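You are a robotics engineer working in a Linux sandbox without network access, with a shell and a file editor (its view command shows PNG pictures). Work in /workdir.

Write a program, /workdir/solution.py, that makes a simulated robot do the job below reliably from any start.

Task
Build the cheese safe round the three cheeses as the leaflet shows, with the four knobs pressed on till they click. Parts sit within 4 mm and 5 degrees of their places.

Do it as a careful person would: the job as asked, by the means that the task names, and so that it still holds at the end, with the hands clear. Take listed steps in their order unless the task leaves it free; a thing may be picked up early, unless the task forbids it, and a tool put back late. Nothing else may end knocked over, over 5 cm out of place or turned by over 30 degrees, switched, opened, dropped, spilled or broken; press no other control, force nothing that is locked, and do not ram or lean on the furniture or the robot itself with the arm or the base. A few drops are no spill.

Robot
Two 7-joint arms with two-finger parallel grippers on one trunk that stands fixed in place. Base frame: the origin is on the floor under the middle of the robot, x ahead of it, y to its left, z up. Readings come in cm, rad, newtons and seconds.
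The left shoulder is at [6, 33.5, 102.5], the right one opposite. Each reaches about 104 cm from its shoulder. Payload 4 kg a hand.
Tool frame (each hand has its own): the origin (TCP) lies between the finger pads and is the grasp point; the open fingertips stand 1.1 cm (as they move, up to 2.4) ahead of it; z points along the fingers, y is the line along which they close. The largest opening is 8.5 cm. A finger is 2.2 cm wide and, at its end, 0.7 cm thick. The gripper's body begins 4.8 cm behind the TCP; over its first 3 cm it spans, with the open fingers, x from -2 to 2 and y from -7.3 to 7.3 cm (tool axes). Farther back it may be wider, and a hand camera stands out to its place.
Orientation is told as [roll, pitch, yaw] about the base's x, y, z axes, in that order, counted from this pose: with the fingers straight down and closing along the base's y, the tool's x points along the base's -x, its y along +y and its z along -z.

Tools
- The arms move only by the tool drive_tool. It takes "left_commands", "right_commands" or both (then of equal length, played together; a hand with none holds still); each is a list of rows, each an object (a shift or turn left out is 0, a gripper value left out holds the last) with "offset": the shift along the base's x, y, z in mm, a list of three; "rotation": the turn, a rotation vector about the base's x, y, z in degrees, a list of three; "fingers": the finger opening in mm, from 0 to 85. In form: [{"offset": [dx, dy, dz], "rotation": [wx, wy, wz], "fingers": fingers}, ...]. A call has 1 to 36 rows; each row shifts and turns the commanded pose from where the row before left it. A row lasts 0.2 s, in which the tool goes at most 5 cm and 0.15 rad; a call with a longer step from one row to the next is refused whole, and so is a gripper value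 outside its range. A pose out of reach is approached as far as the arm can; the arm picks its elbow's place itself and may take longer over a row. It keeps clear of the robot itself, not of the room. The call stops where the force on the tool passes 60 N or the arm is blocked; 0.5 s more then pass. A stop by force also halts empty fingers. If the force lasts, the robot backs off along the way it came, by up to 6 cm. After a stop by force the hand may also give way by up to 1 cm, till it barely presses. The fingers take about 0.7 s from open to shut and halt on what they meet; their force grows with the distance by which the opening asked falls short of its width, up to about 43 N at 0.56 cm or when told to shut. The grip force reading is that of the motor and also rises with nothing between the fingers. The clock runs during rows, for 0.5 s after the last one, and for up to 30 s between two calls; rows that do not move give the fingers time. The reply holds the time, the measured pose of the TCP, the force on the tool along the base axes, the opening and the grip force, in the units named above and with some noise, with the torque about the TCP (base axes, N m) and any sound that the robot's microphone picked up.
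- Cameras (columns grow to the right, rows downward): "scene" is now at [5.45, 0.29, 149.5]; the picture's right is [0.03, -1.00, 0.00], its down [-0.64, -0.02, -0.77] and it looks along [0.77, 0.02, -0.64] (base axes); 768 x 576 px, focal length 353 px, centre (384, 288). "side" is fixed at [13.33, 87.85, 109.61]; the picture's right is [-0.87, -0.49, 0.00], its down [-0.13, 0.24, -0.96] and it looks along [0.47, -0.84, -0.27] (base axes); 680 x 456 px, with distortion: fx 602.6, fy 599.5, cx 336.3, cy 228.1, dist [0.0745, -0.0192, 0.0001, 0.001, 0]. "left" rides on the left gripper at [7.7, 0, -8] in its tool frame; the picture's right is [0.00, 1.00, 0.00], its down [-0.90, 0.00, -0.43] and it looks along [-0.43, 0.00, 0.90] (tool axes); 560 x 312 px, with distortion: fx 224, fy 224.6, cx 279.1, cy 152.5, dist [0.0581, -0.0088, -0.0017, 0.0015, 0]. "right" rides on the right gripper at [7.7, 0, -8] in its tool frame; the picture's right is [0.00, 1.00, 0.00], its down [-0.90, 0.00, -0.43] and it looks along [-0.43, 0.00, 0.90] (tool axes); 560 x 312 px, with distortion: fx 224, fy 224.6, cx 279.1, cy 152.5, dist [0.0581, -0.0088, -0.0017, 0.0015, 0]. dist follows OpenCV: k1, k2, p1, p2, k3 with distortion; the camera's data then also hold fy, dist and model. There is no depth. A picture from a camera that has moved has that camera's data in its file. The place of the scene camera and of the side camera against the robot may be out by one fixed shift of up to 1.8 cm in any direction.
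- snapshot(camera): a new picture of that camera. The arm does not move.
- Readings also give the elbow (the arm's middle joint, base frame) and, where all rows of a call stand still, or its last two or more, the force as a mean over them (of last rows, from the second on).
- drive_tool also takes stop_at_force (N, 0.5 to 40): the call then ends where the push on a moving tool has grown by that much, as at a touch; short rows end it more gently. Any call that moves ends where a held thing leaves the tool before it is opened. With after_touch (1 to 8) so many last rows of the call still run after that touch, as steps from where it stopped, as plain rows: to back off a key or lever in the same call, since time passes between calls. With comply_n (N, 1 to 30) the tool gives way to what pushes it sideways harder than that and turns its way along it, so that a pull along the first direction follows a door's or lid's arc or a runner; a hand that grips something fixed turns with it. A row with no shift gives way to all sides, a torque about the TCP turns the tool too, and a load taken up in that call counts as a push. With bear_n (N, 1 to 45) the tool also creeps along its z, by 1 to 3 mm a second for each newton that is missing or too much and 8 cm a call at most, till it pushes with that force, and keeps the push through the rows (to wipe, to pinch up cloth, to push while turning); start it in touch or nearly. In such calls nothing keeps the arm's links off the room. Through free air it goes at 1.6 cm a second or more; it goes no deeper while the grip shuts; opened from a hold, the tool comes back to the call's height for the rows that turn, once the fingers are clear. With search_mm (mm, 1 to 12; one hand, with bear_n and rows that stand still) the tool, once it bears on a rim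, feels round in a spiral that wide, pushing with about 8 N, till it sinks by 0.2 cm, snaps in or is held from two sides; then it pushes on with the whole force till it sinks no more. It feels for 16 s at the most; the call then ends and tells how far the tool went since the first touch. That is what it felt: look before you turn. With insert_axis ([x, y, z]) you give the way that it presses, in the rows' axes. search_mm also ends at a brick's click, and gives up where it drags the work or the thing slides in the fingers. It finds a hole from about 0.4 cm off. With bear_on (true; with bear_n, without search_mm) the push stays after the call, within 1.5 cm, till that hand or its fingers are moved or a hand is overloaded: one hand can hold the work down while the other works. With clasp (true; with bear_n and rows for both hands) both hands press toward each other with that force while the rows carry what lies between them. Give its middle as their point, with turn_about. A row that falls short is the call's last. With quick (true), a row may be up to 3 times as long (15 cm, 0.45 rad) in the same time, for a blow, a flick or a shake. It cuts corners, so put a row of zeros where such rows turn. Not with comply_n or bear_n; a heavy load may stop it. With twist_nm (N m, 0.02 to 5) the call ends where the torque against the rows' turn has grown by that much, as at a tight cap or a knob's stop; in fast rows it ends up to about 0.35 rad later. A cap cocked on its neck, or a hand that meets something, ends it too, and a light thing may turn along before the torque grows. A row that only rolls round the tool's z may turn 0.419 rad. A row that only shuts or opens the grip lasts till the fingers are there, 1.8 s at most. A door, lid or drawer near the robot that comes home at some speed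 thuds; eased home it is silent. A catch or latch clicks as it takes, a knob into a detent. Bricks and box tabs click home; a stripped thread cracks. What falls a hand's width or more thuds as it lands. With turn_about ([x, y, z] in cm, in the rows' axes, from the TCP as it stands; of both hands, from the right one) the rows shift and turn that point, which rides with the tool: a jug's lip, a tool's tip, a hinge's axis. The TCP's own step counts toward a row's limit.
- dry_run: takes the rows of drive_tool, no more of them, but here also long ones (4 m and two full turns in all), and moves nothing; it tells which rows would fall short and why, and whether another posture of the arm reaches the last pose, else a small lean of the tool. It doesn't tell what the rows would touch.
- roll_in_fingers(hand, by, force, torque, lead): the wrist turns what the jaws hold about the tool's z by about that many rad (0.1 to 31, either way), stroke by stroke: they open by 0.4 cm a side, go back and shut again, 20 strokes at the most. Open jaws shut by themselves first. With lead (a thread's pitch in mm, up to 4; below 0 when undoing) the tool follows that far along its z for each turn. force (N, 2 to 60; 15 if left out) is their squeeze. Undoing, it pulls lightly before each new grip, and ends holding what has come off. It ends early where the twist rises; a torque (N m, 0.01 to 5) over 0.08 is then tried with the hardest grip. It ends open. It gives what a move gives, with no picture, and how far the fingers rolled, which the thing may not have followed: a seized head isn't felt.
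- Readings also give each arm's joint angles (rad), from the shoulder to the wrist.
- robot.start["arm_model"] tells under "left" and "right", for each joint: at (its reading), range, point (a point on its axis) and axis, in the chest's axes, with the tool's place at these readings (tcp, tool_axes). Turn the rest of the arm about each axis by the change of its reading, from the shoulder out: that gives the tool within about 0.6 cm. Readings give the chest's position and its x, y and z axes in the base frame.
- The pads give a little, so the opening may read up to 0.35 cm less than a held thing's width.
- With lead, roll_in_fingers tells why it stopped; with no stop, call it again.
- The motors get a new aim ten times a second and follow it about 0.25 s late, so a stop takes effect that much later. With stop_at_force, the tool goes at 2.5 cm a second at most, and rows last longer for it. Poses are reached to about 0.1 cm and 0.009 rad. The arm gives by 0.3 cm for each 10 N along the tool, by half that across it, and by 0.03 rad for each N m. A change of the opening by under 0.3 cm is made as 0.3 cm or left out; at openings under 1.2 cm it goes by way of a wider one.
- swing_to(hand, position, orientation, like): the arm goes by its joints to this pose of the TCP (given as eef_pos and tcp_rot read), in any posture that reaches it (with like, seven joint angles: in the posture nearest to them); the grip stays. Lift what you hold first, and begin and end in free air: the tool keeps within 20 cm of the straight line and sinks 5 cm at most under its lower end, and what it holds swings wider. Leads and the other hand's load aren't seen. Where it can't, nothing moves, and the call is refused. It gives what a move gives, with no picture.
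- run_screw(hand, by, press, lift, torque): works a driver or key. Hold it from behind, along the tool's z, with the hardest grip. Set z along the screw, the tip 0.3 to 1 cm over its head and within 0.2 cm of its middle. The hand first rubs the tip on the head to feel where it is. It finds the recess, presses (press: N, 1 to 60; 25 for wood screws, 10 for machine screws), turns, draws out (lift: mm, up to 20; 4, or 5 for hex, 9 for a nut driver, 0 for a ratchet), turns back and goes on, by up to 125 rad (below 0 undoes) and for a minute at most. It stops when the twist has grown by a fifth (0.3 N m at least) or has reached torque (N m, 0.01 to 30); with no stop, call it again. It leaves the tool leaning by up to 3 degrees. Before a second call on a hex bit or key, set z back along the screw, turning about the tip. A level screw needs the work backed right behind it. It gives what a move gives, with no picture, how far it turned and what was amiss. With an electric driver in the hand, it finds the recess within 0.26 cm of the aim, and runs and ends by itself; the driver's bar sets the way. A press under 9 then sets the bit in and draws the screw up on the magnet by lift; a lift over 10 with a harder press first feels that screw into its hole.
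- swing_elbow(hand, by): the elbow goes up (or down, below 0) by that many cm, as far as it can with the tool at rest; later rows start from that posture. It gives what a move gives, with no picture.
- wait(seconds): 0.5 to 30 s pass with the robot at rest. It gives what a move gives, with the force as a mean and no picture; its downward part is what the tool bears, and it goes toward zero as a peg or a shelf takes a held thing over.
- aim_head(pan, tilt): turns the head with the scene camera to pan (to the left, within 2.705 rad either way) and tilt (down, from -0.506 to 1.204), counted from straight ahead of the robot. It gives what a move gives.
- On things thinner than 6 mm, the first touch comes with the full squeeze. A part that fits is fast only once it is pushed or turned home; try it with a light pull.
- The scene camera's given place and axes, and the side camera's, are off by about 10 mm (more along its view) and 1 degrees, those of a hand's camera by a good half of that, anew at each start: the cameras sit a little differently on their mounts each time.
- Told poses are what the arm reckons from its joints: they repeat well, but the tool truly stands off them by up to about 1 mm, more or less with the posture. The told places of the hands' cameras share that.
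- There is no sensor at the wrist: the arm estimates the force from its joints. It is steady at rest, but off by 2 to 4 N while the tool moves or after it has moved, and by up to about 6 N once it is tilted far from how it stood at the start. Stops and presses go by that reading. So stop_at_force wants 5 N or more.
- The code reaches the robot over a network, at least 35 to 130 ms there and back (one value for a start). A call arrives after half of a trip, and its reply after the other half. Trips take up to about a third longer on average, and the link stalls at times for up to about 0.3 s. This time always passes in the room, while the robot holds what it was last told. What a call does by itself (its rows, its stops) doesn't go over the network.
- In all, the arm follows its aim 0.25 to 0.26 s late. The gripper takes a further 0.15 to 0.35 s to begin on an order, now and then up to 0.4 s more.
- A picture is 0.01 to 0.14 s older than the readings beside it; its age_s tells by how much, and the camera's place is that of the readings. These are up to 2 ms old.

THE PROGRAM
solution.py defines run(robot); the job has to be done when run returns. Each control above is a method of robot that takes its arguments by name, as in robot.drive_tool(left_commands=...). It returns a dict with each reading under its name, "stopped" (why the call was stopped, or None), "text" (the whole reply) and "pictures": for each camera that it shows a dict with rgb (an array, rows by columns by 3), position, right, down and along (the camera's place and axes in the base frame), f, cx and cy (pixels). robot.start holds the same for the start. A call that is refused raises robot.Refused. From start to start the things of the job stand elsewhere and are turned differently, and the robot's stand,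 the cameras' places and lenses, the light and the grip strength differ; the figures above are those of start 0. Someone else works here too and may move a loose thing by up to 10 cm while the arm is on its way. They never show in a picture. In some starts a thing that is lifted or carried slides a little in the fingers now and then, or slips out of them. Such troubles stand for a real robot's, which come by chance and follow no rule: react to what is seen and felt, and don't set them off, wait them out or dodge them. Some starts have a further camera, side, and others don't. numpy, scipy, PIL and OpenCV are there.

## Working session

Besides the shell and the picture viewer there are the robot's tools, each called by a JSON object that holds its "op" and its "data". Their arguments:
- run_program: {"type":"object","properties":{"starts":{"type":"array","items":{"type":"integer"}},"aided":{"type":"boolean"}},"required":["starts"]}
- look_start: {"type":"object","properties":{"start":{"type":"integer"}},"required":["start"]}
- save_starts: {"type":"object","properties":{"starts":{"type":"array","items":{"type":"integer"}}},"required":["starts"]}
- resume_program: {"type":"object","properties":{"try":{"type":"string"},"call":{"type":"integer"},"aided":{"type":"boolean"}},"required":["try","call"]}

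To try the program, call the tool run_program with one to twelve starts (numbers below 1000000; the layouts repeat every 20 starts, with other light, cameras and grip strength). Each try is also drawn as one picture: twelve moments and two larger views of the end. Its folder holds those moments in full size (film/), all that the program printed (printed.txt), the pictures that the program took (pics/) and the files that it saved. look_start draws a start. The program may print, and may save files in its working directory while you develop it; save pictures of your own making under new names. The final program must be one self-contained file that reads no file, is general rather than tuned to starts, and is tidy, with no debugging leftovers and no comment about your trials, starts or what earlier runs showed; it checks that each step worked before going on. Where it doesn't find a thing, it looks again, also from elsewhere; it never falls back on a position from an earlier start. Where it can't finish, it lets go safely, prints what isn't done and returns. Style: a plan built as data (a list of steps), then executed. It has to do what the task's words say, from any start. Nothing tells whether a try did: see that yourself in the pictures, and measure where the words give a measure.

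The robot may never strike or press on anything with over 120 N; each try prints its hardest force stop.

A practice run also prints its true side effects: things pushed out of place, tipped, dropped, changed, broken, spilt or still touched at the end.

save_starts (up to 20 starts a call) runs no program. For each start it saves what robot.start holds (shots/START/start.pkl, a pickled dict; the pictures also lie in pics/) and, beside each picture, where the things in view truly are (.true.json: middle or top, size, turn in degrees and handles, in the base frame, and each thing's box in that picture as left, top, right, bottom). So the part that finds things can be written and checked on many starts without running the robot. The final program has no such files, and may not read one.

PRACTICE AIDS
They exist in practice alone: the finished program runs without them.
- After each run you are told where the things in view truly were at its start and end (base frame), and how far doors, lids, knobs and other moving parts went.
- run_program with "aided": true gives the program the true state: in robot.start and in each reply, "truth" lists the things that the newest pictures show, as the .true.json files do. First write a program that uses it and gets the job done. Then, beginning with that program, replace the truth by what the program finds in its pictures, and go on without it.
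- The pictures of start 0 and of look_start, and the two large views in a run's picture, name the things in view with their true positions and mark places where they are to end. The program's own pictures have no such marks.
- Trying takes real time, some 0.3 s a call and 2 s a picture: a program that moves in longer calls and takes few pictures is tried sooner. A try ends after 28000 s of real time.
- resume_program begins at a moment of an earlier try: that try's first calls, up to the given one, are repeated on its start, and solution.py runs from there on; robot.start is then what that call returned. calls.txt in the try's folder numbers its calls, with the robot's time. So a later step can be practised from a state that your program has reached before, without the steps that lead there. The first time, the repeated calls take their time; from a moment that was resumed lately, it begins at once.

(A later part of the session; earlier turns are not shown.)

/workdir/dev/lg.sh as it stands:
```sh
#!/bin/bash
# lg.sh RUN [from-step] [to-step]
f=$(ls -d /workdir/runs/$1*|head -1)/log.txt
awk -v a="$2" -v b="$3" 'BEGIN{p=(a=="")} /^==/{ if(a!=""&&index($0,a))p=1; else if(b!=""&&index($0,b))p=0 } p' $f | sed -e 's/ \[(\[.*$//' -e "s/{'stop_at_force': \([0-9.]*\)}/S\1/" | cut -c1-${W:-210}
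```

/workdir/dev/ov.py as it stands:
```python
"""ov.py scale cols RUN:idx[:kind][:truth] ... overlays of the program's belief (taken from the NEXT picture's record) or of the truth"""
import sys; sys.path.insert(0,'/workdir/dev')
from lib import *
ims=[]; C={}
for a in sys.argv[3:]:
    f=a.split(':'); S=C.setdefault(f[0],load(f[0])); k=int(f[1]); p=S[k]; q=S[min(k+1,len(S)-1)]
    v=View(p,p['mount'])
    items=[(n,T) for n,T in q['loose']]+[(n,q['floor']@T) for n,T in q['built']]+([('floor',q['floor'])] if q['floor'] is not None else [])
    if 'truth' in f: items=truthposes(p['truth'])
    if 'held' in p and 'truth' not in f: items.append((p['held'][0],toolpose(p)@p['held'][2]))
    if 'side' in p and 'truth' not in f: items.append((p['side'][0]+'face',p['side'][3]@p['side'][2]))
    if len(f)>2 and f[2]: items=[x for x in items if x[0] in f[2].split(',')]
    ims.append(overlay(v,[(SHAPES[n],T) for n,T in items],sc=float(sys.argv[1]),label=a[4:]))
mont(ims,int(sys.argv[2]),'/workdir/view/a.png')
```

```bash
cd /workdir; python3 dev/ov.py 1.6 2 046_start65:80:none 046_start65:81:none 046_start65:72:none 046_start65:77:none 046_start69:78:none 046_start69:82:none; W=170 dev/lg.sh 046_start60 "back left knob" "back right knob" | grep -v "^    squeeze"
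```

```text
== press on the back left knob  (call 977, 1044 s real)
  choose (52.48 -20.52 74.40 y-0.0 t0.0) pick h135 lean 20 pitch 0 -> h31 cost 5.1 seat
  p133 near knob [1.58 -0.04 -0.14 | 0.0 0.0 0.0] 0.70 (54.06 -20.56 74.26 y-0.0 t0.0)
  p133 rack (60.11 -28.46 74.40 y-1.4 t0.0) 0.99 0.99 0.99 0.99 0.99
  choose (54.06 -20.56 74.26 y-0.0 t0.0) pick h135 lean 20 pitch 0 -> h31 cost 5.1 seat
  p134 near knob [-0.01 -0.02 -0.02 | 0.0 0.0 0.0] 0.78 (54.05 -20.58 74.24 y-0.0 t0.0)
  p134 rack (60.10 -28.46 74.40 y-1.2 t0.0) 0.99 0.99 0.99 0.99 0.99
    #991 t1335 r S12 [54.42, -21.02, 77.15] F [-1.2, -0.4, 1.4] w 3.84 0.0  
  p135 twoview [0.05 -0.05 -0.18 | 0.0 0.0 0.0] 0.82 (54.09 -20.64 74.05 y-0.0 t0.0) last 0.78
  p136 held [0.34 0.08 -0.30 | -0.1 -0.0 0.0] 0.84 0.84
  p137 held [0.32 0.08 -0.30 | -0.1 -0.0 -0.0] 0.82 0.82 2VIEWS
  p137 safe True (58.32 8.93 74.00 y-14.0 t0.0) 0.85 0.85 0.84 0.84 0.84
  INJECT (0.4, 0)
    #1015 t1363 r S8.0 [67.59, 14.27, 91.7] F [-1.4, -2.0, 4.5] w 2.08 41.7  
  lower -> False
  p138 held [0.03 0.01 -0.06 | -0.0 -0.0 -0.0] 0.81 0.81
  p138 safe True (58.40 8.92 74.00 y-14.1 t0.0) 0.73 0.72 0.72 0.72 0.71
    #1028 t1376 r S8.0 [67.15, 14.27, 90.92] F [-0.7, -0.8, -0.3] w 2.08 42.3  
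    #1029 t1378 r S8.0 [67.17, 14.32, 90.63] F [-0.8, -1.0, 3.8] w 2.08 40.9  
  lower -> True
  p139 safe True (58.38 8.93 74.00 y-14.1 t0.0) 0.72 0.68 0.68 0.68 0.67
  p139 inspect [0.01 -0.09 0.05 | 0.0 0.0 0.0] 0.61
    #1051 t1402 r  [66.82, 15.03, 92.44] F [-2.9, -1.8, 0.5] w 0.0 31.9 stopped in row 2 (right hand): the arm was blocked; the commanded pose is now the measured one {'s
    #1052 t1403 r  [66.71, 14.93, 92.41] F [-2.2, -2.0, 3.5] w 0.0 31.8  {'stops so far': 1}
    #1053 t1404 r  [66.71, 14.96, 92.35] F [-1.5, -2.9, 5.7] w 0.0 32.1  {'stops so far': 1}
    #1054 t1405 r  [66.74, 14.97, 92.35] F [-2.0, -3.2, 8.4] w 0.0 32.1  {'stops so far': 1}
    #1055 t1406 r  [66.79, 14.94, 92.32] F [-2.3, -3.0, 10.6] w 0.0 32.1  {'stops so far': 1}
    #1056 t1407 r  [66.76, 14.94, 92.31] F [-2.8, -2.5, 14.1] w 0.0 31.9  {'stops so far': 1}
    #1057 t1408 r  [66.75, 14.95, 92.3] F [-3.0, -2.6, 17.1] w 0.0 31.6  {'stops so far': 1}
    #1058 t1409 r  [66.75, 14.99, 92.28] F [-3.7, -2.3, 20.0] w 0.0 31.8  {'stops so far': 1}
    #1059 t1410 r  [66.78, 14.97, 92.28] F [-4.0, -2.8, 23.2] w 0.0 32.0  {'stops so far': 1}
    #1060 t1410 r  [66.71, 14.97, 92.27] F [-4.1, -2.3, 25.6] w 0.0 31.6  {'stops so far': 1}
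    #1061 t1412 r  [66.72, 14.97, 92.26] F [-4.6, -2.0, 27.9] w 0.0 32.4  {'stops so far': 1}
    #1062 t1412 r  [66.74, 14.99, 92.25] F [-4.7, -1.9, 31.3] w 0.0 31.9  {'stops so far': 1}
    #1063 t1413 r  [66.77, 15.02, 92.25] F [-5.3, -1.5, 34.4] w 0.0 32.2  {'stops so far': 1}
    #1064 t1414 r  [66.53, 14.75, 92.27] F [-0.8, -0.7, 9.1] w 0.0 32.0  {'stops so far': 1}
  TROUBLE Trouble('the knob did not click')
    #1065 t1415 l 85.0 [38.04, 42.03, 107.95] F [-1.3, 2.0, 0.4] w 8.52 0.1  {'stops so far': 1}
    #1066 t1416 l 85.0 [38.04, 42.03, 107.95] F [-1.4, 1.9, 0.4] w 8.52 0.2  {'stops so far': 1}
    #1067 t1418 r 4.0 [66.51, 14.73, 92.36] F [-1.4, -2.0, -0.6] w 0.4 0.0  {'stops so far': 1}
    #1068 t1418 r  [66.59, 14.42, 93.4] F [-0.5, -2.3, -2.5] w 0.4 0.0  {'stops so far': 1}
    #1069 t1420 r 85.0 [66.63, 14.39, 93.36] F [-0.8, -0.4, -2.7] w 8.52 0.1  {'stops so far': 1}
== press on the back left knob  (call 1069, 1141 s real)
    #1070 t1421 r  [66.6, 14.37, 96.35] F [0.1, -1.1, -3.2] w 8.52 0.0  {'stops so far': 1}
    #1071 t1422 r 85.0 [66.6, 14.39, 96.38] F [0.0, -0.9, -3.9] w 8.52 0.0  {'stops so far': 1}
    #1072 t1423 r {'seconds': 0.5} [66.6, 14.39, 96.37] F [0.2, -0.7, -4.0] w 8.52 0.0  {'stops so far': 1}
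  p140 safe True (58.36 8.89 74.00 y-13.6 t0.0) 0.84 0.83 0.83 0.83 0.83
  p140 inspect [-0.13 -0.01 -0.06 | 0.0 0.0 0.0] 0.65
    #1074 t1425 r  [66.64, 14.94, 94.88] F [-1.1, -1.1, -2.2] w 8.52 0.0  {'stops so far': 1}
    #1075 t1427 r 0.0 [66.65, 14.94, 94.9] F [-1.1, -1.1, -2.1] w 0.0 25.0  {'stops so far': 1}
    #1076 t1428 r  [66.57, 14.86, 92.47] F [0.1, 0.0, -2.1] w 0.0 25.1  {'stops so far': 1}
    #1077 t1429 r  [66.69, 14.87, 92.46] F [0.2, -0.5, -2.2] w 0.0 24.4  {'stops so far': 1}
    #1078 t1430 r  [66.68, 15.0, 92.43] F [-1.6, -1.1, 2.0] w 0.0 32.1  {'stops so far': 1}
    #1079 t1431 r  [66.7, 14.99, 92.34] F [-1.8, -1.9, 4.5] w 0.0 31.4  {'stops so far': 1}
    #1080 t1432 r  [66.59, 14.96, 92.29] F [-1.2, -2.2, 6.7] w 0.0 31.8  {'stops so far': 1}
    #1081 t1433 r  [66.69, 14.96, 92.32] F [-3.1, -3.0, 9.5] w 0.0 31.9  {'stops so far': 1}
    #1082 t1434 r  [66.71, 14.98, 92.31] F [-3.6, -3.7, 12.6] w 0.0 31.4  {'stops so far': 1}
    #1083 t1435 r  [66.64, 14.98, 92.3] F [-3.8, -3.8, 15.3] w 0.0 32.2  {'stops so far': 1}
    #1084 t1436 r  [66.66, 14.98, 92.3] F [-4.2, -3.7, 18.0] w 0.0 32.1  {'stops so far': 1}
    #1085 t1437 r  [66.69, 15.0, 92.29] F [-4.9, -3.5, 21.0] w 0.0 31.6  {'stops so far': 1}
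    #1086 t1438 r  [66.67, 14.99, 92.28] F [-5.0, -3.4, 22.7] w 0.0 31.9  {'stops so far': 1}
    #1087 t1438 r  [66.69, 15.06, 92.28] F [-5.2, -3.6, 25.5] w 0.0 32.2  {'stops so far': 1}
    #1088 t1440 r  [66.69, 14.96, 92.26] F [-4.4, -2.9, 27.1] w 0.0 32.9  {'stops so far': 1}
    #1089 t1440 r  [66.69, 15.01, 92.25] F [-5.0, -3.3, 30.0] w 0.0 32.4  {'stops so far': 1}
    #1090 t1442 r  [66.79, 15.1, 92.43] F [-2.4, -3.3, 0.5] w 0.0 31.8 stopped in row 2 (right hand): the arm was blocked; the commanded pose is now the measured one {'st
    #1091 t1443 r  [66.72, 14.97, 92.33] F [-2.8, -2.5, 1.3] w 0.0 32.0  {'stops so far': 2}
    #1092 t1444 r  [66.66, 14.97, 92.3] F [-2.3, -2.9, 4.0] w 0.0 32.0  {'stops so far': 2}
    #1093 t1445 r  [66.71, 15.02, 92.31] F [-2.7, -2.2, 8.1] w 0.0 31.5  {'stops so far': 2}
    #1094 t1446 r  [66.7, 14.99, 92.3] F [-2.7, -2.6, 10.6] w 0.0 32.0  {'stops so far': 2}
    #1095 t1447 r  [66.67, 14.94, 92.28] F [-3.1, -2.7, 12.3] w 0.0 31.7  {'stops so far': 2}
    #1096 t1448 r  [66.66, 14.97, 92.27] F [-2.9, -3.7, 15.7] w 0.0 31.9  {'stops so far': 2}
    #1097 t1449 r  [66.68, 15.0, 92.27] F [-5.0, -3.9, 18.7] w 0.0 31.9  {'stops so far': 2}
    #1098 t1450 r  [66.66, 15.0, 92.26] F [-5.7, -2.9, 21.6] w 0.0 31.7  {'stops so far': 2}
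    #1099 t1451 r  [66.67, 15.02, 92.24] F [-5.5, -3.2, 25.4] w 0.0 32.1  {'stops so far': 2}
    #1100 t1452 r  [66.68, 15.02, 92.24] F [-5.7, -3.6, 27.2] w 0.0 31.4  {'stops so far': 2}
    #1101 t1453 r  [66.65, 15.02, 92.23] F [-5.9, -3.2, 29.8] w 0.0 31.9  {'stops so far': 2}
    #1102 t1454 r  [66.7, 15.15, 92.36] F [-1.1, -2.0, -0.7] w 0.0 32.2 stopped in row 2 (right hand): the arm was blocked; the commanded pose is now the measured one {'s
    #1103 t1455 r  [66.68, 15.03, 94.55] F [-0.6, -1.7, -2.8] w 0.0 24.9  {'stops so far': 3}
  TROUBLE Trouble('the knob did not click')
    #1104 t1456 l 85.0 [38.04, 42.02, 107.92] F [0.1, 1.4, 0.7] w 8.52 0.1  {'stops so far': 3}
    #1105 t1457 l 85.0 [38.05, 42.02, 107.92] F [0.1, 1.5, 0.8] w 8.52 0.0  {'stops so far': 3}
    #1106 t1458 r 4.0 [66.72, 15.06, 94.66] F [-0.5, -1.9, -3.8] w 0.4 0.1  {'stops so far': 3}
    #1107 t1459 r 85.0 [66.72, 15.05, 94.66] F [-0.6, -1.9, -3.6] w 8.52 0.0  {'stops so far': 3}
== press on the back left knob  (call 1107, 1183 s real)
    #1108 t1460 r  [66.74, 15.08, 97.73] F [-0.9, -2.4, -1.7] w 8.52 0.0  {'stops so far': 3}
    #1109 t1461 r 85.0 [66.71, 15.1, 97.7] F [-1.0, -2.7, -2.0] w 8.52 0.1  {'stops so far': 3}
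    #1110 t1462 r {'seconds': 0.5} [66.71, 15.1, 97.7] F [-1.0, -2.7, -1.9] w 8.52 0.0  {'stops so far': 3}
  p141 safe True (58.46 8.93 74.00 y-13.9 t0.0) 0.83 0.83 0.83 0.83 0.83
  p141 inspect [-0.13 -0.06 -0.02 | 0.0 0.0 -0.0] 0.67
    #1112 t1464 r  [66.72, 14.88, 94.84] F [-0.2, -1.5, -2.4] w 8.52 0.0  {'stops so far': 3}
    #1113 t1465 r 0.0 [66.73, 14.86, 94.8] F [0.1, -1.7, -1.9] w 0.0 31.1  {'stops so far': 3}
    #1114 t1466 r  [66.79, 14.93, 92.48] F [-1.0, -2.2, -1.2] w 0.0 30.4  {'stops so far': 3}
    #1115 t1467 r  [66.81, 14.96, 92.45] F [-1.5, -2.2, 1.7] w 0.0 32.0  {'stops so far': 3}
    #1116 t1468 r  [66.82, 14.95, 92.42] F [-1.9, -2.7, 3.9] w 0.0 31.9  {'stops so far': 3}
    #1117 t1469 r  [66.75, 14.98, 92.35] F [-2.1, -1.7, 5.9] w 0.0 31.7  {'stops so far': 3}
    #1118 t1470 r  [66.82, 14.95, 92.34] F [-2.2, -1.4, 9.2] w 0.0 32.2  {'stops so far': 3}
    #1119 t1471 r  [66.86, 14.96, 92.33] F [-2.9, -1.7, 12.1] w 0.0 32.2  {'stops so far': 3}
    #1120 t1472 r  [66.81, 15.0, 92.32] F [-3.4, -2.4, 14.8] w 0.0 32.0  {'stops so far': 3}
    #1121 t1473 r  [66.8, 14.98, 92.31] F [-4.3, -1.9, 17.7] w 0.0 31.6  {'stops so far': 3}
    #1122 t1474 r  [66.79, 14.96, 92.31] F [-4.9, -1.3, 19.6] w 0.0 31.7  {'stops so far': 3}
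    #1123 t1475 r  [66.8, 14.99, 92.3] F [-5.4, -1.6, 22.4] w 0.0 31.6  {'stops so far': 3}
    #1124 t1476 r  [66.75, 15.0, 92.28] F [-3.4, -2.2, 25.7] w 0.0 32.0  {'stops so far': 3}
    #1125 t1477 r  [66.82, 15.07, 92.28] F [-4.5, -2.5, 28.9] w 0.0 31.3  {'stops so far': 3}
    #1126 t1478 r  [66.78, 14.99, 92.3] F [-5.1, -1.6, 30.8] w 0.0 31.7  {'stops so far': 3}
    #1127 t1480 r  [66.89, 15.02, 92.43] F [-1.2, -3.5, -0.3] w 0.0 32.0 stopped in row 2 (right hand): the arm was blocked; the commanded pose is now the measured one {'
    #1128 t1480 r  [66.88, 15.02, 92.39] F [-1.1, -2.9, 2.1] w 0.0 32.0  {'stops so far': 4}
    #1129 t1481 r  [66.82, 14.91, 92.32] F [-2.3, -1.2, 5.8] w 0.0 31.6  {'stops so far': 4}
    #1130 t1482 r  [66.77, 14.94, 92.3] F [-2.7, -1.9, 8.6] w 0.0 31.9  {'stops so far': 4}
    #1131 t1483 r  [66.85, 14.94, 92.31] F [-2.7, -1.7, 10.8] w 0.0 32.3  {'stops so far': 4}
    #1132 t1484 r  [66.83, 14.96, 92.3] F [-3.3, -2.3, 14.2] w 0.0 31.6  {'stops so far': 4}
    #1133 t1485 r  [66.76, 15.03, 92.3] F [-2.2, -2.7, 17.7] w 0.0 31.7  {'stops so far': 4}
    #1134 t1486 r  [66.81, 14.98, 92.28] F [-2.4, -1.7, 20.5] w 0.0 32.1  {'stops so far': 4}
    #1135 t1487 r  [66.76, 15.01, 92.27] F [-3.0, -2.2, 22.7] w 0.0 32.1  {'stops so far': 4}
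    #1136 t1488 r  [66.8, 15.06, 92.26] F [-3.8, -3.0, 25.2] w 0.0 31.8  {'stops so far': 4}
    #1137 t1489 r  [66.74, 14.99, 92.25] F [-5.2, -2.8, 27.1] w 0.0 32.0  {'stops so far': 4}
    #1138 t1490 r  [66.78, 14.97, 92.25] F [-5.8, -2.2, 28.8] w 0.0 32.4  {'stops so far': 4}
    #1139 t1492 r  [66.89, 15.04, 92.4] F [-2.3, -2.3, 0.1] w 0.0 31.7 stopped in row 2 (right hand): the arm was blocked; the commanded pose is now the measured one {'st
    #1140 t1492 r  [66.92, 14.97, 94.46] F [0.5, -1.8, -2.2] w 0.0 29.7  {'stops so far': 5}
  TROUBLE Trouble('the knob did not click')
    #1141 t1493 l 85.0 [38.03, 42.02, 107.92] F [-2.6, 0.2, 0.0] w 8.52 0.1  {'stops so far': 5}
    #1142 t1494 l 85.0 [38.04, 42.02, 107.92] F [-2.7, 0.1, 0.0] w 8.52 0.0  {'stops so far': 5}
    #1143 t1495 r 4.0 [66.94, 15.02, 94.62] F [-0.5, -2.3, -2.9] w 0.4 0.1  {'stops so far': 5}
    #1144 t1497 r 85.0 [66.94, 15.03, 94.63] F [-0.3, -2.3, -3.1] w 8.52 0.0  {'stops so far': 5}
== press on the back left knob  (call 1144, 1222 s real)
    #1145 t1499 r  [66.96, 15.04, 97.53] F [-1.7, -1.5, -1.8] w 8.52 0.1  {'stops so far': 5}
    #1146 t1500 r 85.0 [66.95, 15.04, 97.54] F [-1.6, -1.3, -1.9] w 8.52 0.1  {'stops so far': 5}
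    #1147 t1501 r {'seconds': 0.5} [66.95, 15.04, 97.54] F [-1.6, -1.3, -2.0] w 8.52 0.1  {'stops so far': 5}
  p142 safe True (58.49 8.91 74.00 y-13.8 t0.0) 0.77 0.77 0.77 0.76 0.76
  p142 inspect [-0.08 -0.04 0.02 | 0.0 0.0 -0.0] 0.60
    #1149 t1502 r  [66.69, 14.98, 95.07] F [-0.5, -0.7, -2.3] w 8.52 0.6  {'stops so far': 5}
    #1150 t1504 r 0.0 [66.85, 14.87, 95.02] F [-1.3, -1.3, -2.3] w 0.0 31.4  {'stops so far': 5}
    #1151 t1506 r  [66.69, 14.89, 92.45] F [-0.7, -1.5, -1.7] w 0.0 32.1  {'stops so far': 5}
    #1152 t1506 r  [66.83, 14.94, 92.46] F [-0.9, -0.8, -1.5] w 0.0 31.5  {'stops so far': 5}
    #1153 t1507 r  [66.83, 14.94, 92.42] F [-1.3, -0.3, 0.9] w 0.0 31.7  {'stops so far': 5}
    #1154 t1508 r  [66.8, 14.99, 92.35] F [-1.3, -1.0, 4.5] w 0.0 32.3  {'stops so far': 5}
    #1155 t1509 r  [66.8, 14.97, 92.31] F [-2.3, 0.2, 6.3] w 0.0 32.2  {'stops so far': 5}
    #1156 t1510 r  [66.82, 14.97, 92.3] F [-1.8, -1.3, 8.4] w 0.0 32.1  {'stops so far': 5}
    #1157 t1511 r  [66.81, 14.99, 92.31] F [-3.0, -2.1, 13.8] w 0.0 32.0  {'stops so far': 5}
    #1158 t1512 r  [66.79, 14.98, 92.3] F [-3.3, -1.2, 14.7] w 0.0 32.0  {'stops so far': 5}
    #1159 t1513 r  [66.77, 15.01, 92.3] F [-3.2, -1.5, 17.3] w 0.0 32.1  {'stops so far': 5}
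    #1160 t1514 r  [66.87, 14.98, 92.3] F [-3.4, -1.8, 20.5] w 0.0 32.4  {'stops so far': 5}
    #1161 t1515 r  [66.76, 14.97, 92.27] F [-3.0, -1.8, 23.5] w 0.0 32.2  {'stops so far': 5}
    #1162 t1516 r  [66.83, 14.95, 92.28] F [-3.7, -2.6, 25.9] w 0.0 31.8  {'stops so far': 5}
    #1163 t1517 r  [66.87, 14.98, 92.27] F [-4.2, -3.0, 29.2] w 0.0 31.5  {'stops so far': 5}
    #1164 t1518 r  [66.84, 14.98, 92.26] F [-5.6, -2.3, 30.7] w 0.0 31.6  {'stops so far': 5}
    #1165 t1519 r  [66.87, 15.03, 92.4] F [-2.2, -1.7, -0.5] w 0.0 32.2 stopped in row 2 (right hand): the arm was blocked; the commanded pose is now the measured one {'s
    #1166 t1520 r  [66.86, 14.98, 92.38] F [-2.0, -2.2, 2.2] w 0.0 32.1  {'stops so far': 6}
    #1167 t1521 r  [66.87, 15.03, 92.33] F [-2.3, -2.3, 4.4] w 0.0 31.8  {'stops so far': 6}
    #1168 t1522 r  [66.74, 14.94, 92.27] F [-2.6, -1.7, 6.1] w 0.0 32.1  {'stops so far': 6}
    #1169 t1523 r  [66.86, 14.96, 92.26] F [-3.4, -2.4, 10.2] w 0.0 31.3  {'stops so far': 6}
    #1170 t1524 r  [66.87, 14.98, 92.26] F [-3.9, -3.1, 12.9] w 0.0 32.7  {'stops so far': 6}
    #1171 t1525 r  [66.9, 14.96, 92.25] F [-4.3, -3.1, 16.6] w 0.0 32.1  {'stops so far': 6}
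    #1172 t1526 r  [66.83, 14.96, 92.24] F [-4.2, -2.8, 20.3] w 0.0 31.6  {'stops so far': 6}
    #1173 t1527 r  [66.78, 14.95, 92.22] F [-3.9, -2.8, 22.4] w 0.0 32.0  {'stops so far': 6}
    #1174 t1528 r  [66.83, 14.96, 92.21] F [-5.0, -3.1, 25.4] w 0.0 32.0  {'stops so far': 6}
    #1175 t1529 r  [66.88, 14.96, 92.24] F [-6.3, -2.6, 28.2] w 0.0 32.6  {'stops so far': 6}
    #1176 t1530 r  [66.83, 14.95, 92.23] F [-6.2, -2.1, 31.1] w 0.0 32.6  {'stops so far': 6}
    #1177 t1531 r  [66.78, 14.99, 92.21] F [-6.6, -2.2, 33.0] w 0.0 32.3  {'stops so far': 6}
    #1178 t1532 r  [66.52, 14.81, 92.24] F [-0.5, 0.8, 6.4] w 0.0 31.8  {'stops so far': 6}
  TROUBLE Trouble('the knob did not click')
    #1179 t1533 l 85.0 [38.02, 42.01, 107.93] F [-3.4, 0.3, 1.3] w 8.52 0.1  {'stops so far': 6}
    #1180 t1533 l 85.0 [38.02, 42.01, 107.93] F [-3.3, 0.0, 1.5] w 8.52 0.0  {'stops so far': 6}
    #1181 t1535 r 4.0 [66.53, 14.79, 92.31] F [-0.6, -2.4, -1.0] w 0.4 0.0  {'stops so far': 6}
    #1182 t1536 r  [66.53, 14.47, 93.34] F [-0.8, -2.7, -3.2] w 0.4 0.0  {'stops so far': 6}
    #1183 t1537 r 85.0 [66.58, 14.44, 93.38] F [-0.3, -1.2, -2.2] w 8.52 0.2  {'stops so far': 6}
== press on the back left knob  (call 1183, 1270 s real)
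    #1184 t1538 r  [66.51, 14.38, 96.34] F [-1.5, -1.6, -3.0] w 8.52 0.1  {'stops so far': 6}
    #1185 t1539 r 85.0 [66.51, 14.43, 96.44] F [-1.3, -1.8, -3.3] w 8.52 0.0  {'stops so far': 6}
    #1186 t1540 r {'seconds': 0.5} [66.51, 14.43, 96.41] F [-1.3, -2.0, -3.2] w 8.52 0.0  {'stops so far': 6}
  p143 safe True (58.56 8.97 74.00 y-14.0 t0.0) 0.82 0.82 0.82 0.82 0.82
  p143 inspect [0.36 -0.05 0.02 | 0.0 0.0 -0.0] 0.66
    #1188 t1541 r  [66.94, 15.01, 94.95] F [0.5, -2.3, -2.3] w 8.52 0.0  {'stops so far': 6}
    #1189 t1543 r 0.0 [66.94, 14.94, 94.89] F [-0.2, -1.6, -2.7] w 0.0 33.8  {'stops so far': 6}
    #1190 t1544 r  [66.92, 14.95, 92.52] F [-0.9, -2.3, -0.2] w 0.0 33.4  {'stops so far': 6}
    #1191 t1545 r  [66.92, 15.02, 92.46] F [-1.1, -0.6, 2.9] w 0.0 32.3  {'stops so far': 6}
    #1192 t1546 r  [66.87, 14.93, 92.37] F [-1.0, 0.2, 3.9] w 0.0 32.1  {'stops so far': 6}
    #1193 t1547 r  [66.86, 14.98, 92.33] F [-1.3, -1.9, 6.8] w 0.0 31.6  {'stops so far': 6}
    #1194 t1548 r  [66.88, 15.01, 92.32] F [-2.3, -1.8, 9.2] w 0.0 32.2  {'stops so far': 6}
    #1195 t1549 r  [66.97, 15.0, 92.33] F [-2.5, -1.9, 12.6] w 0.0 32.0  {'stops so far': 6}
    #1196 t1550 r  [66.9, 14.99, 92.32] F [-2.8, -1.5, 14.2] w 0.0 32.1  {'stops so far': 6}
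    #1197 t1551 r  [66.93, 15.01, 92.31] F [-3.1, -2.8, 17.0] w 0.0 32.0  {'stops so far': 6}
    #1198 t1552 r  [66.94, 15.01, 92.3] F [-3.0, -2.3, 20.2] w 0.0 31.6  {'stops so far': 6}
    #1199 t1553 r  [66.9, 15.04, 92.29] F [-4.1, -2.4, 21.9] w 0.0 32.0  {'stops so far': 6}
    #1200 t1554 r  [66.97, 14.99, 92.29] F [-4.3, -2.6, 24.6] w 0.0 32.2  {'stops so far': 6}
    #1201 t1555 r  [66.94, 15.04, 92.27] F [-5.1, -2.7, 27.4] w 0.0 32.2  {'stops so far': 6}
    #1202 t1556 r  [66.93, 15.06, 92.27] F [-5.4, -2.7, 29.8] w 0.0 31.6  {'stops so far': 6}
    #1203 t1557 r  [66.96, 15.01, 92.41] F [-1.8, -2.5, 0.1] w 0.0 31.9 stopped in row 2 (right hand): the arm was blocked; the commanded pose is now the measured one {'s
    #1204 t1558 r  [66.96, 15.05, 92.39] F [-2.0, -2.6, 2.9] w 0.0 31.5  {'stops so far': 7}
    #1205 t1559 r  [66.91, 15.02, 92.28] F [-1.8, -2.0, 5.0] w 0.0 32.4  {'stops so far': 7}
    #1206 t1560 r  [66.94, 15.04, 92.28] F [-2.2, -2.1, 7.8] w 0.0 31.7  {'stops so far': 7}
    #1207 t1561 r  [66.88, 14.97, 92.26] F [-1.9, -1.3, 10.1] w 0.0 31.8  {'stops so far': 7}
    #1208 t1562 r  [66.96, 14.99, 92.26] F [-3.0, -2.8, 13.4] w 0.0 32.0  {'stops so far': 7}
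    #1209 t1563 r  [66.95, 15.0, 92.29] F [-3.3, -3.2, 16.1] w 0.0 32.0  {'stops so far': 7}
    #1210 t1564 r  [66.91, 14.94, 92.25] F [-3.0, -2.5, 18.1] w 0.0 32.0  {'stops so far': 7}
    #1211 t1565 r  [66.91, 14.97, 92.24] F [-3.3, -3.2, 21.4] w 0.0 31.7  {'stops so far': 7}
    #1212 t1566 r  [66.9, 14.99, 92.24] F [-3.2, -3.5, 23.2] w 0.0 31.8  {'stops so far': 7}
    #1213 t1567 r  [66.94, 15.06, 92.24] F [-3.9, -2.4, 27.5] w 0.0 32.1  {'heard': 'snap', 'stops so far': 7}
    #1214 t1568 r  [66.69, 14.76, 92.16] F [-2.1, -0.1, -0.3] w 0.0 31.7  {'stops so far': 7}
    #1215 t1568 r  [66.73, 14.64, 94.81] F [-0.8, -2.0, -2.8] w 0.0 33.6  {'stops so far': 7}
    #1216 t1570 r 85.0 [66.72, 14.65, 94.86] F [-0.1, -2.3, -3.5] w 8.52 0.1  {'stops so far': 7}
    #1217 t1571 r {'seconds': 0.5} [66.73, 14.65, 94.84] F [-0.2, -2.4, -3.6] w 8.52 0.1  {'stops so far': 7}
  p144 safe True (58.57 8.95 74.00 y-14.1 t0.0) 0.80 0.80 0.80 0.79 0.79
  p144 inspect [-0.06 -0.07 -0.02 | 0.0 0.0 0.0] 0.54
```

View /workdir/view/a.png

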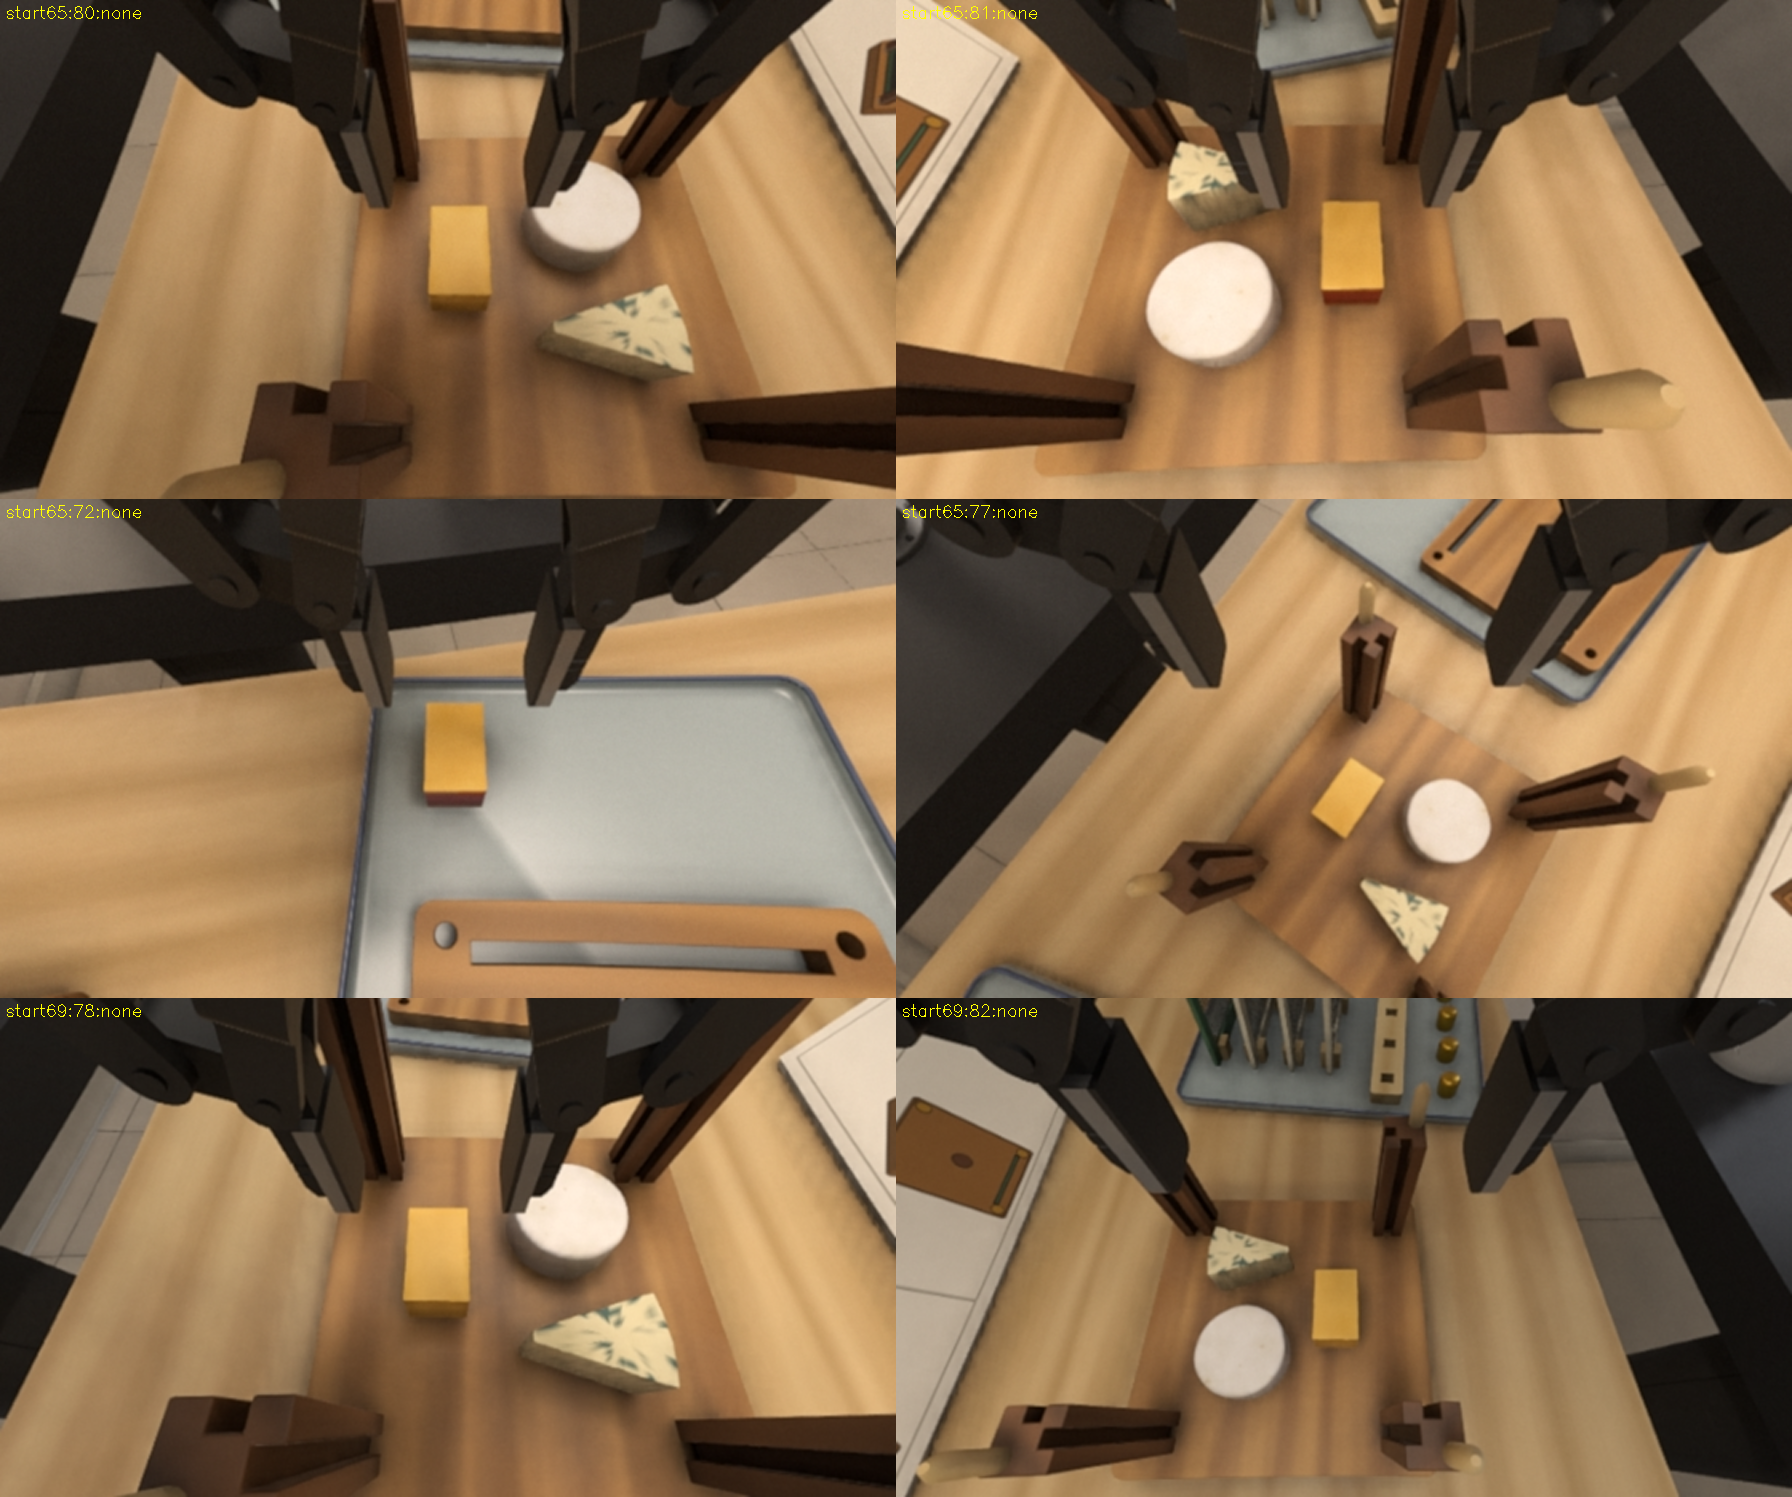

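```bash
cd /workdir; for f in runs/0{18,23,24,28,29,30,37,42,44}*/log.txt; do echo -n "$(dirname $f | cut -c6-) "; grep -m1 "near gouda" $f | sed -e 's/.*) *$/&/' -e 's/.*(\(.*\))/\1/' | awk '{printf "%s", $4}'; echo; done | column -c 200; cat dev/leaf3.py | head -50; ls view
```

```text
exec(open('dev/leaf.py').read().split("for name,k")[0])
from scipy.ndimage import map_coordinates
from scipy.optimize import minimize
def seg(a,b,n=12): return np.linspace(np.array(a,float),np.array(b,float),n+2)[1:-1]
def proj(m,P):
    M=np.r_[m[:8],m[8:11]*1e-3,1].reshape(3,4); h=np.c_[P,np.ones(len(P))]@M.T; return h[:,:2]/h[:,2:]
def floor(s,hb,w=1.1):
    L=[((-8,-9.5,0),(8,-9.5,0)),((-8,-9.5,0),(0,-9.5,0)),((9.5,-8,0),(9.5,8,0)),((9.5,-8,0),(9.5,0,0)),((-9.5,.5,0),(-9.5,7,0)),((-8,-9.5,-2.6),(5,-9.5,-2.6)),((9.5,-5,-2.6),(9.5,8,-2.6))]
    for cx,cy in ((-s,-s),(s,-s)):
        L+=[((cx-w,cy-w,0),(cx+w,cy-w,0)),((cx-w,cy-w,hb),(cx+w,cy-w,hb)),((cx-w,cy-w,0),(cx-w,cy-w,hb)),((cx+w,cy-w,0),(cx+w,cy-w,hb))]
    L+=[((s+w,-s-w,0),(s+w,-s+w,0)),((s+w,-s+w,0),(s+w,-s+w,hb*.6))]
    return L
def floor3(s,hb,w=1.1):
    return floor(s,hb)+[((s+w,s-w,0),(s+w,s+w,0)),((s+w,s-w,0),(s+w,s-w,hb)),((s+w,s+w,0),(s+w,s+w,hb)),((s-w,s-w,0),(s-w,s-w,hb)),((-s-w,s-w,3),(-s-w,s-w,hb)),((-s+w,s+w,3),(-s+w,s+w,hb)),((-2.5,9.5,0),(-1,9.5,0)),((3.2,9.5,0),(4.2,9.5,0))]
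def gouda(x,y,z,a):
    R=np.array([[np.cos(a),-np.sin(a),0],[np.sin(a),np.cos(a),0],[0,0,1]]); f=lambda p:R@np.array(p)+[x,y,z]
    A,B,H=2.3,1.4,2.6
    return [(f(p),f(q)) for p,q in (((-A,-B,H),(A,-B,H)),((A,-B,H),(A,B,H)),((-A,-B,H),(-A,B,H)),((-A,-B,0),(-A,-B,H)),((A,-B,0),(A,-B,H)),((A,-B,0),(A,B,0)),((-A,-B,0),(-1,-B,0)))]
def cam(x,y,z,r=2.7):
    t=np.radians(np.arange(0,361,15)); P=np.c_[x+r*np.cos(t),y+r*np.sin(t),0*t+z+2.6]
    return list(zip(P[:-1],P[1:]))
def wedge(x,y,z,a):
    R=np.array([[np.cos(a),-np.sin(a),0],[np.sin(a),np.cos(a),0],[0,0,1]]); f=lambda p:R@np.array(p)+[x,y,z]
    A,B,H=1.8,2.6,3.2
    return [(f(p),f(q)) for p,q in (((-.15,-B,H),(-A,B-.25,H)),((.15,-B,H),(A,B-.25,H)),((-A,B-.25,H),(0,B,H)),((A,B-.25,H),(0,B,H)),((A,B-.25,0),(A,B-.25,H)))]
def pts(L): return np.vstack([seg(*l) for l in L])
def refine(g,fn,x0,sc):
    x=np.array(x0,float); sc=np.array(sc,float)
    for sg in (8,4,2):
        G=cv2.GaussianBlur(g,(0,0),sg)-cv2.GaussianBlur(g,(0,0),sg+8)
        def c(d):
            uv=fn(x+d*sc); return map_coordinates(G,[uv[:,1],uv[:,0]],order=1).mean()
        x=x+minimize(c,np.zeros(len(x)),method='Powell',options={'xtol':1e-2,'direc':np.eye(len(x))*.3}).x*sc
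    return x
s=7.2;w=1.1;hb=10
C=[((-s-w,-s-w,0),(130,848)),((-s+w,-s-w,0),(212,875)),((-s-w,-s-w,hb),(135,540)),((-s+w,-s-w,hb),(212,567)),((s-w,-s-w,0),(655,1048)),((s+w,-s-w,0),(738,1076)),((s+w,-s+w,0),(785,1027)),((s-w,-s-w,hb),(657,738)),((s+w,-s-w,hb),(738,762)),((s-w,s-w,0),(957,697)),((s+w,s-w,0),(1035,727)),((s+w,s+w,0),(1083,678)),((s-w,s-w,hb),(955,393)),((s+w,s-w,hb),(1033,421)),((s+w,s+w,hb),(1079,372)),((-s-w,s-w,hb),(435,200)),((-s+w,s-w,hb),(515,228)),((-s+w,s+w,hb),(562,177))]
P=np.array([c_[0] for c_ in C]); U=np.array([c_[1] for c_ in C],float)
r=least_squares(lambda m:(proj(m,P)-U).ravel(),np.r_[36,21,0,600,13,-23,-31,770,0,0,0]); m0=r.x; print(np.abs(r.fun).max())
out=[]
for name,k,u,v in (('3',0,.62,.29),('4',4,.86,.29),('4',5,.86,.29)):
    im=np.load('/tmp/leaf3.npy')[150:1400,500:1700] if name=='3' else rect(S[k],u,v,s=160,W=12,H=10)[150:1400,500:1700]
    g=np.log(np.maximum(cv2.cvtColor(im,cv2.COLOR_BGR2GRAY),5))
    if name=='3':
        x=refine(g,lambda x:proj(x[:11],pts(floor3(*x[11:]))),np.r_[m0,s,hb],[.3,.3,.3,3]*2+[.3]*3+[.05,.1]); m3=m=x[:11]; s,hb=x[11:]; print('s,hb',s,hb,m.round(2)); g3=g
    else:
        d=cv2.phaseCorrelate(g3[700:1150,50:850].astype(np.float64),g[700:1150,50:850].astype(np.float64))[0]
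        m=m3.copy(); m[3]+=d[0]; m[7]+=d[1]
        m=np.r_[refine(g,lambda x:proj(np.r_[x,m3[8:]],pts(floor(s,hb))),m[:8],[.3,.3,.3,3]*2),m3[8:]]
    z=3.5 if name=='3' else 0
    L=floor3(s,hb)
a.png
b.png
leaf3.png
leaf4.png
leaf5.png
scenes.png
scenes0.png
scenes1.png
scenes2.png
scenes3.png
scenes4.pngbash: column: command not found
```

```bash
cd /workdir; for f in runs/0{18,23,24,28,29,30,37,42,44}*/log.txt; do echo -n "$(dirname $f | cut -c6-):$(grep -m1 "near gouda" $f | grep -o ' y-\?[0-9]*' | tail -1)  "; done; echo; python3 -c "
import cv2
for n in ('leaf3','leaf4','leaf5'): print(cv2.imread('view/%s.png'%n).shape)"; grep -n "wax" dev/src_030/*.py dev/src_037/*.py dev/src_042/*.py; grep -n "gouda block\"" dev/src_030/g_plan.py
```

```text
018_start31:  023_start31:  024_start0:  024_start10:  024_start3:  024_start5:  028_start0:  028_start10:  028_start17:  028_start2:  028_start3:  028_start5:  029_start0: y167  029_start17: y177  029_start3: y173  029_start4: y161  030_start1: y176  030_start11: y-179  030_start12: y175  030_start13: y173  030_start14: y-170  030_start15: y166  030_start16:  030_start18: y-179  030_start6: y176  030_start7: y-176  030_start8: y165  030_start9: y169  037_start12: y175  037_start16: y164  037_start19: y-179  037_start22: y-165  037_start25: y170  037_start4: y161  037_start6: y176  037_start7: y-175  042_start40: y168  042_start41: y176  042_start42: y-165  042_start43: y173  042_start48: y165  042_start49: y169  042_start50: y-179  042_start51: y-179  042_start53: y173  042_start55: y165  042_start57: y177  042_start58: y180  044_start42: y-165  044_start44: y161  044_start45: y169  044_start46: y176  044_start47: y-175  044_start48: y165  044_start52: y176  044_start54: y-170  044_start55: y165  044_start56: y164  044_start57: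 y177  044_start59: y-179  
(1250, 1200, 3)
(1120, 1056, 3)
(1120, 1056, 3)
dev/src_030/c_parts.py:86:    """The waxed end points to +x."""
dev/src_030/c_parts.py:91:        shape.telltale("wax", [(end, y, z) for y in (-0.6, 0.6) for z in (1.0, 1.4)], present=end > 0)
dev/src_030/d_vision.py:19:           "wax": ((0.8, -9, -9), (9, 0.5, 0.0))}
dev/src_037/c_parts.py:87:    """The waxed end points to +x."""
dev/src_037/c_parts.py:92:        shape.telltale("wax", [(end, y, z) for y in (-0.6, 0.6) for z in (1.0, 1.4)], present=end > 0)
dev/src_037/d_vision.py:19:           "wax": ((0.8, -9, -9), (9, 0.5, 0.0))}
dev/src_042/c_parts.py:87:    """The waxed end points to +x."""
dev/src_042/c_parts.py:92:        shape.telltale("wax", [(end, y, z) for y in (-0.6, 0.6) for z in (1.0, 1.4)], present=end > 0)
dev/src_042/d_vision.py:19:           "wax": ((0.8, -9, -9), (9, 0.5, 0.0))}grep: dev/src_030/g_plan.py: No such file or directory
```

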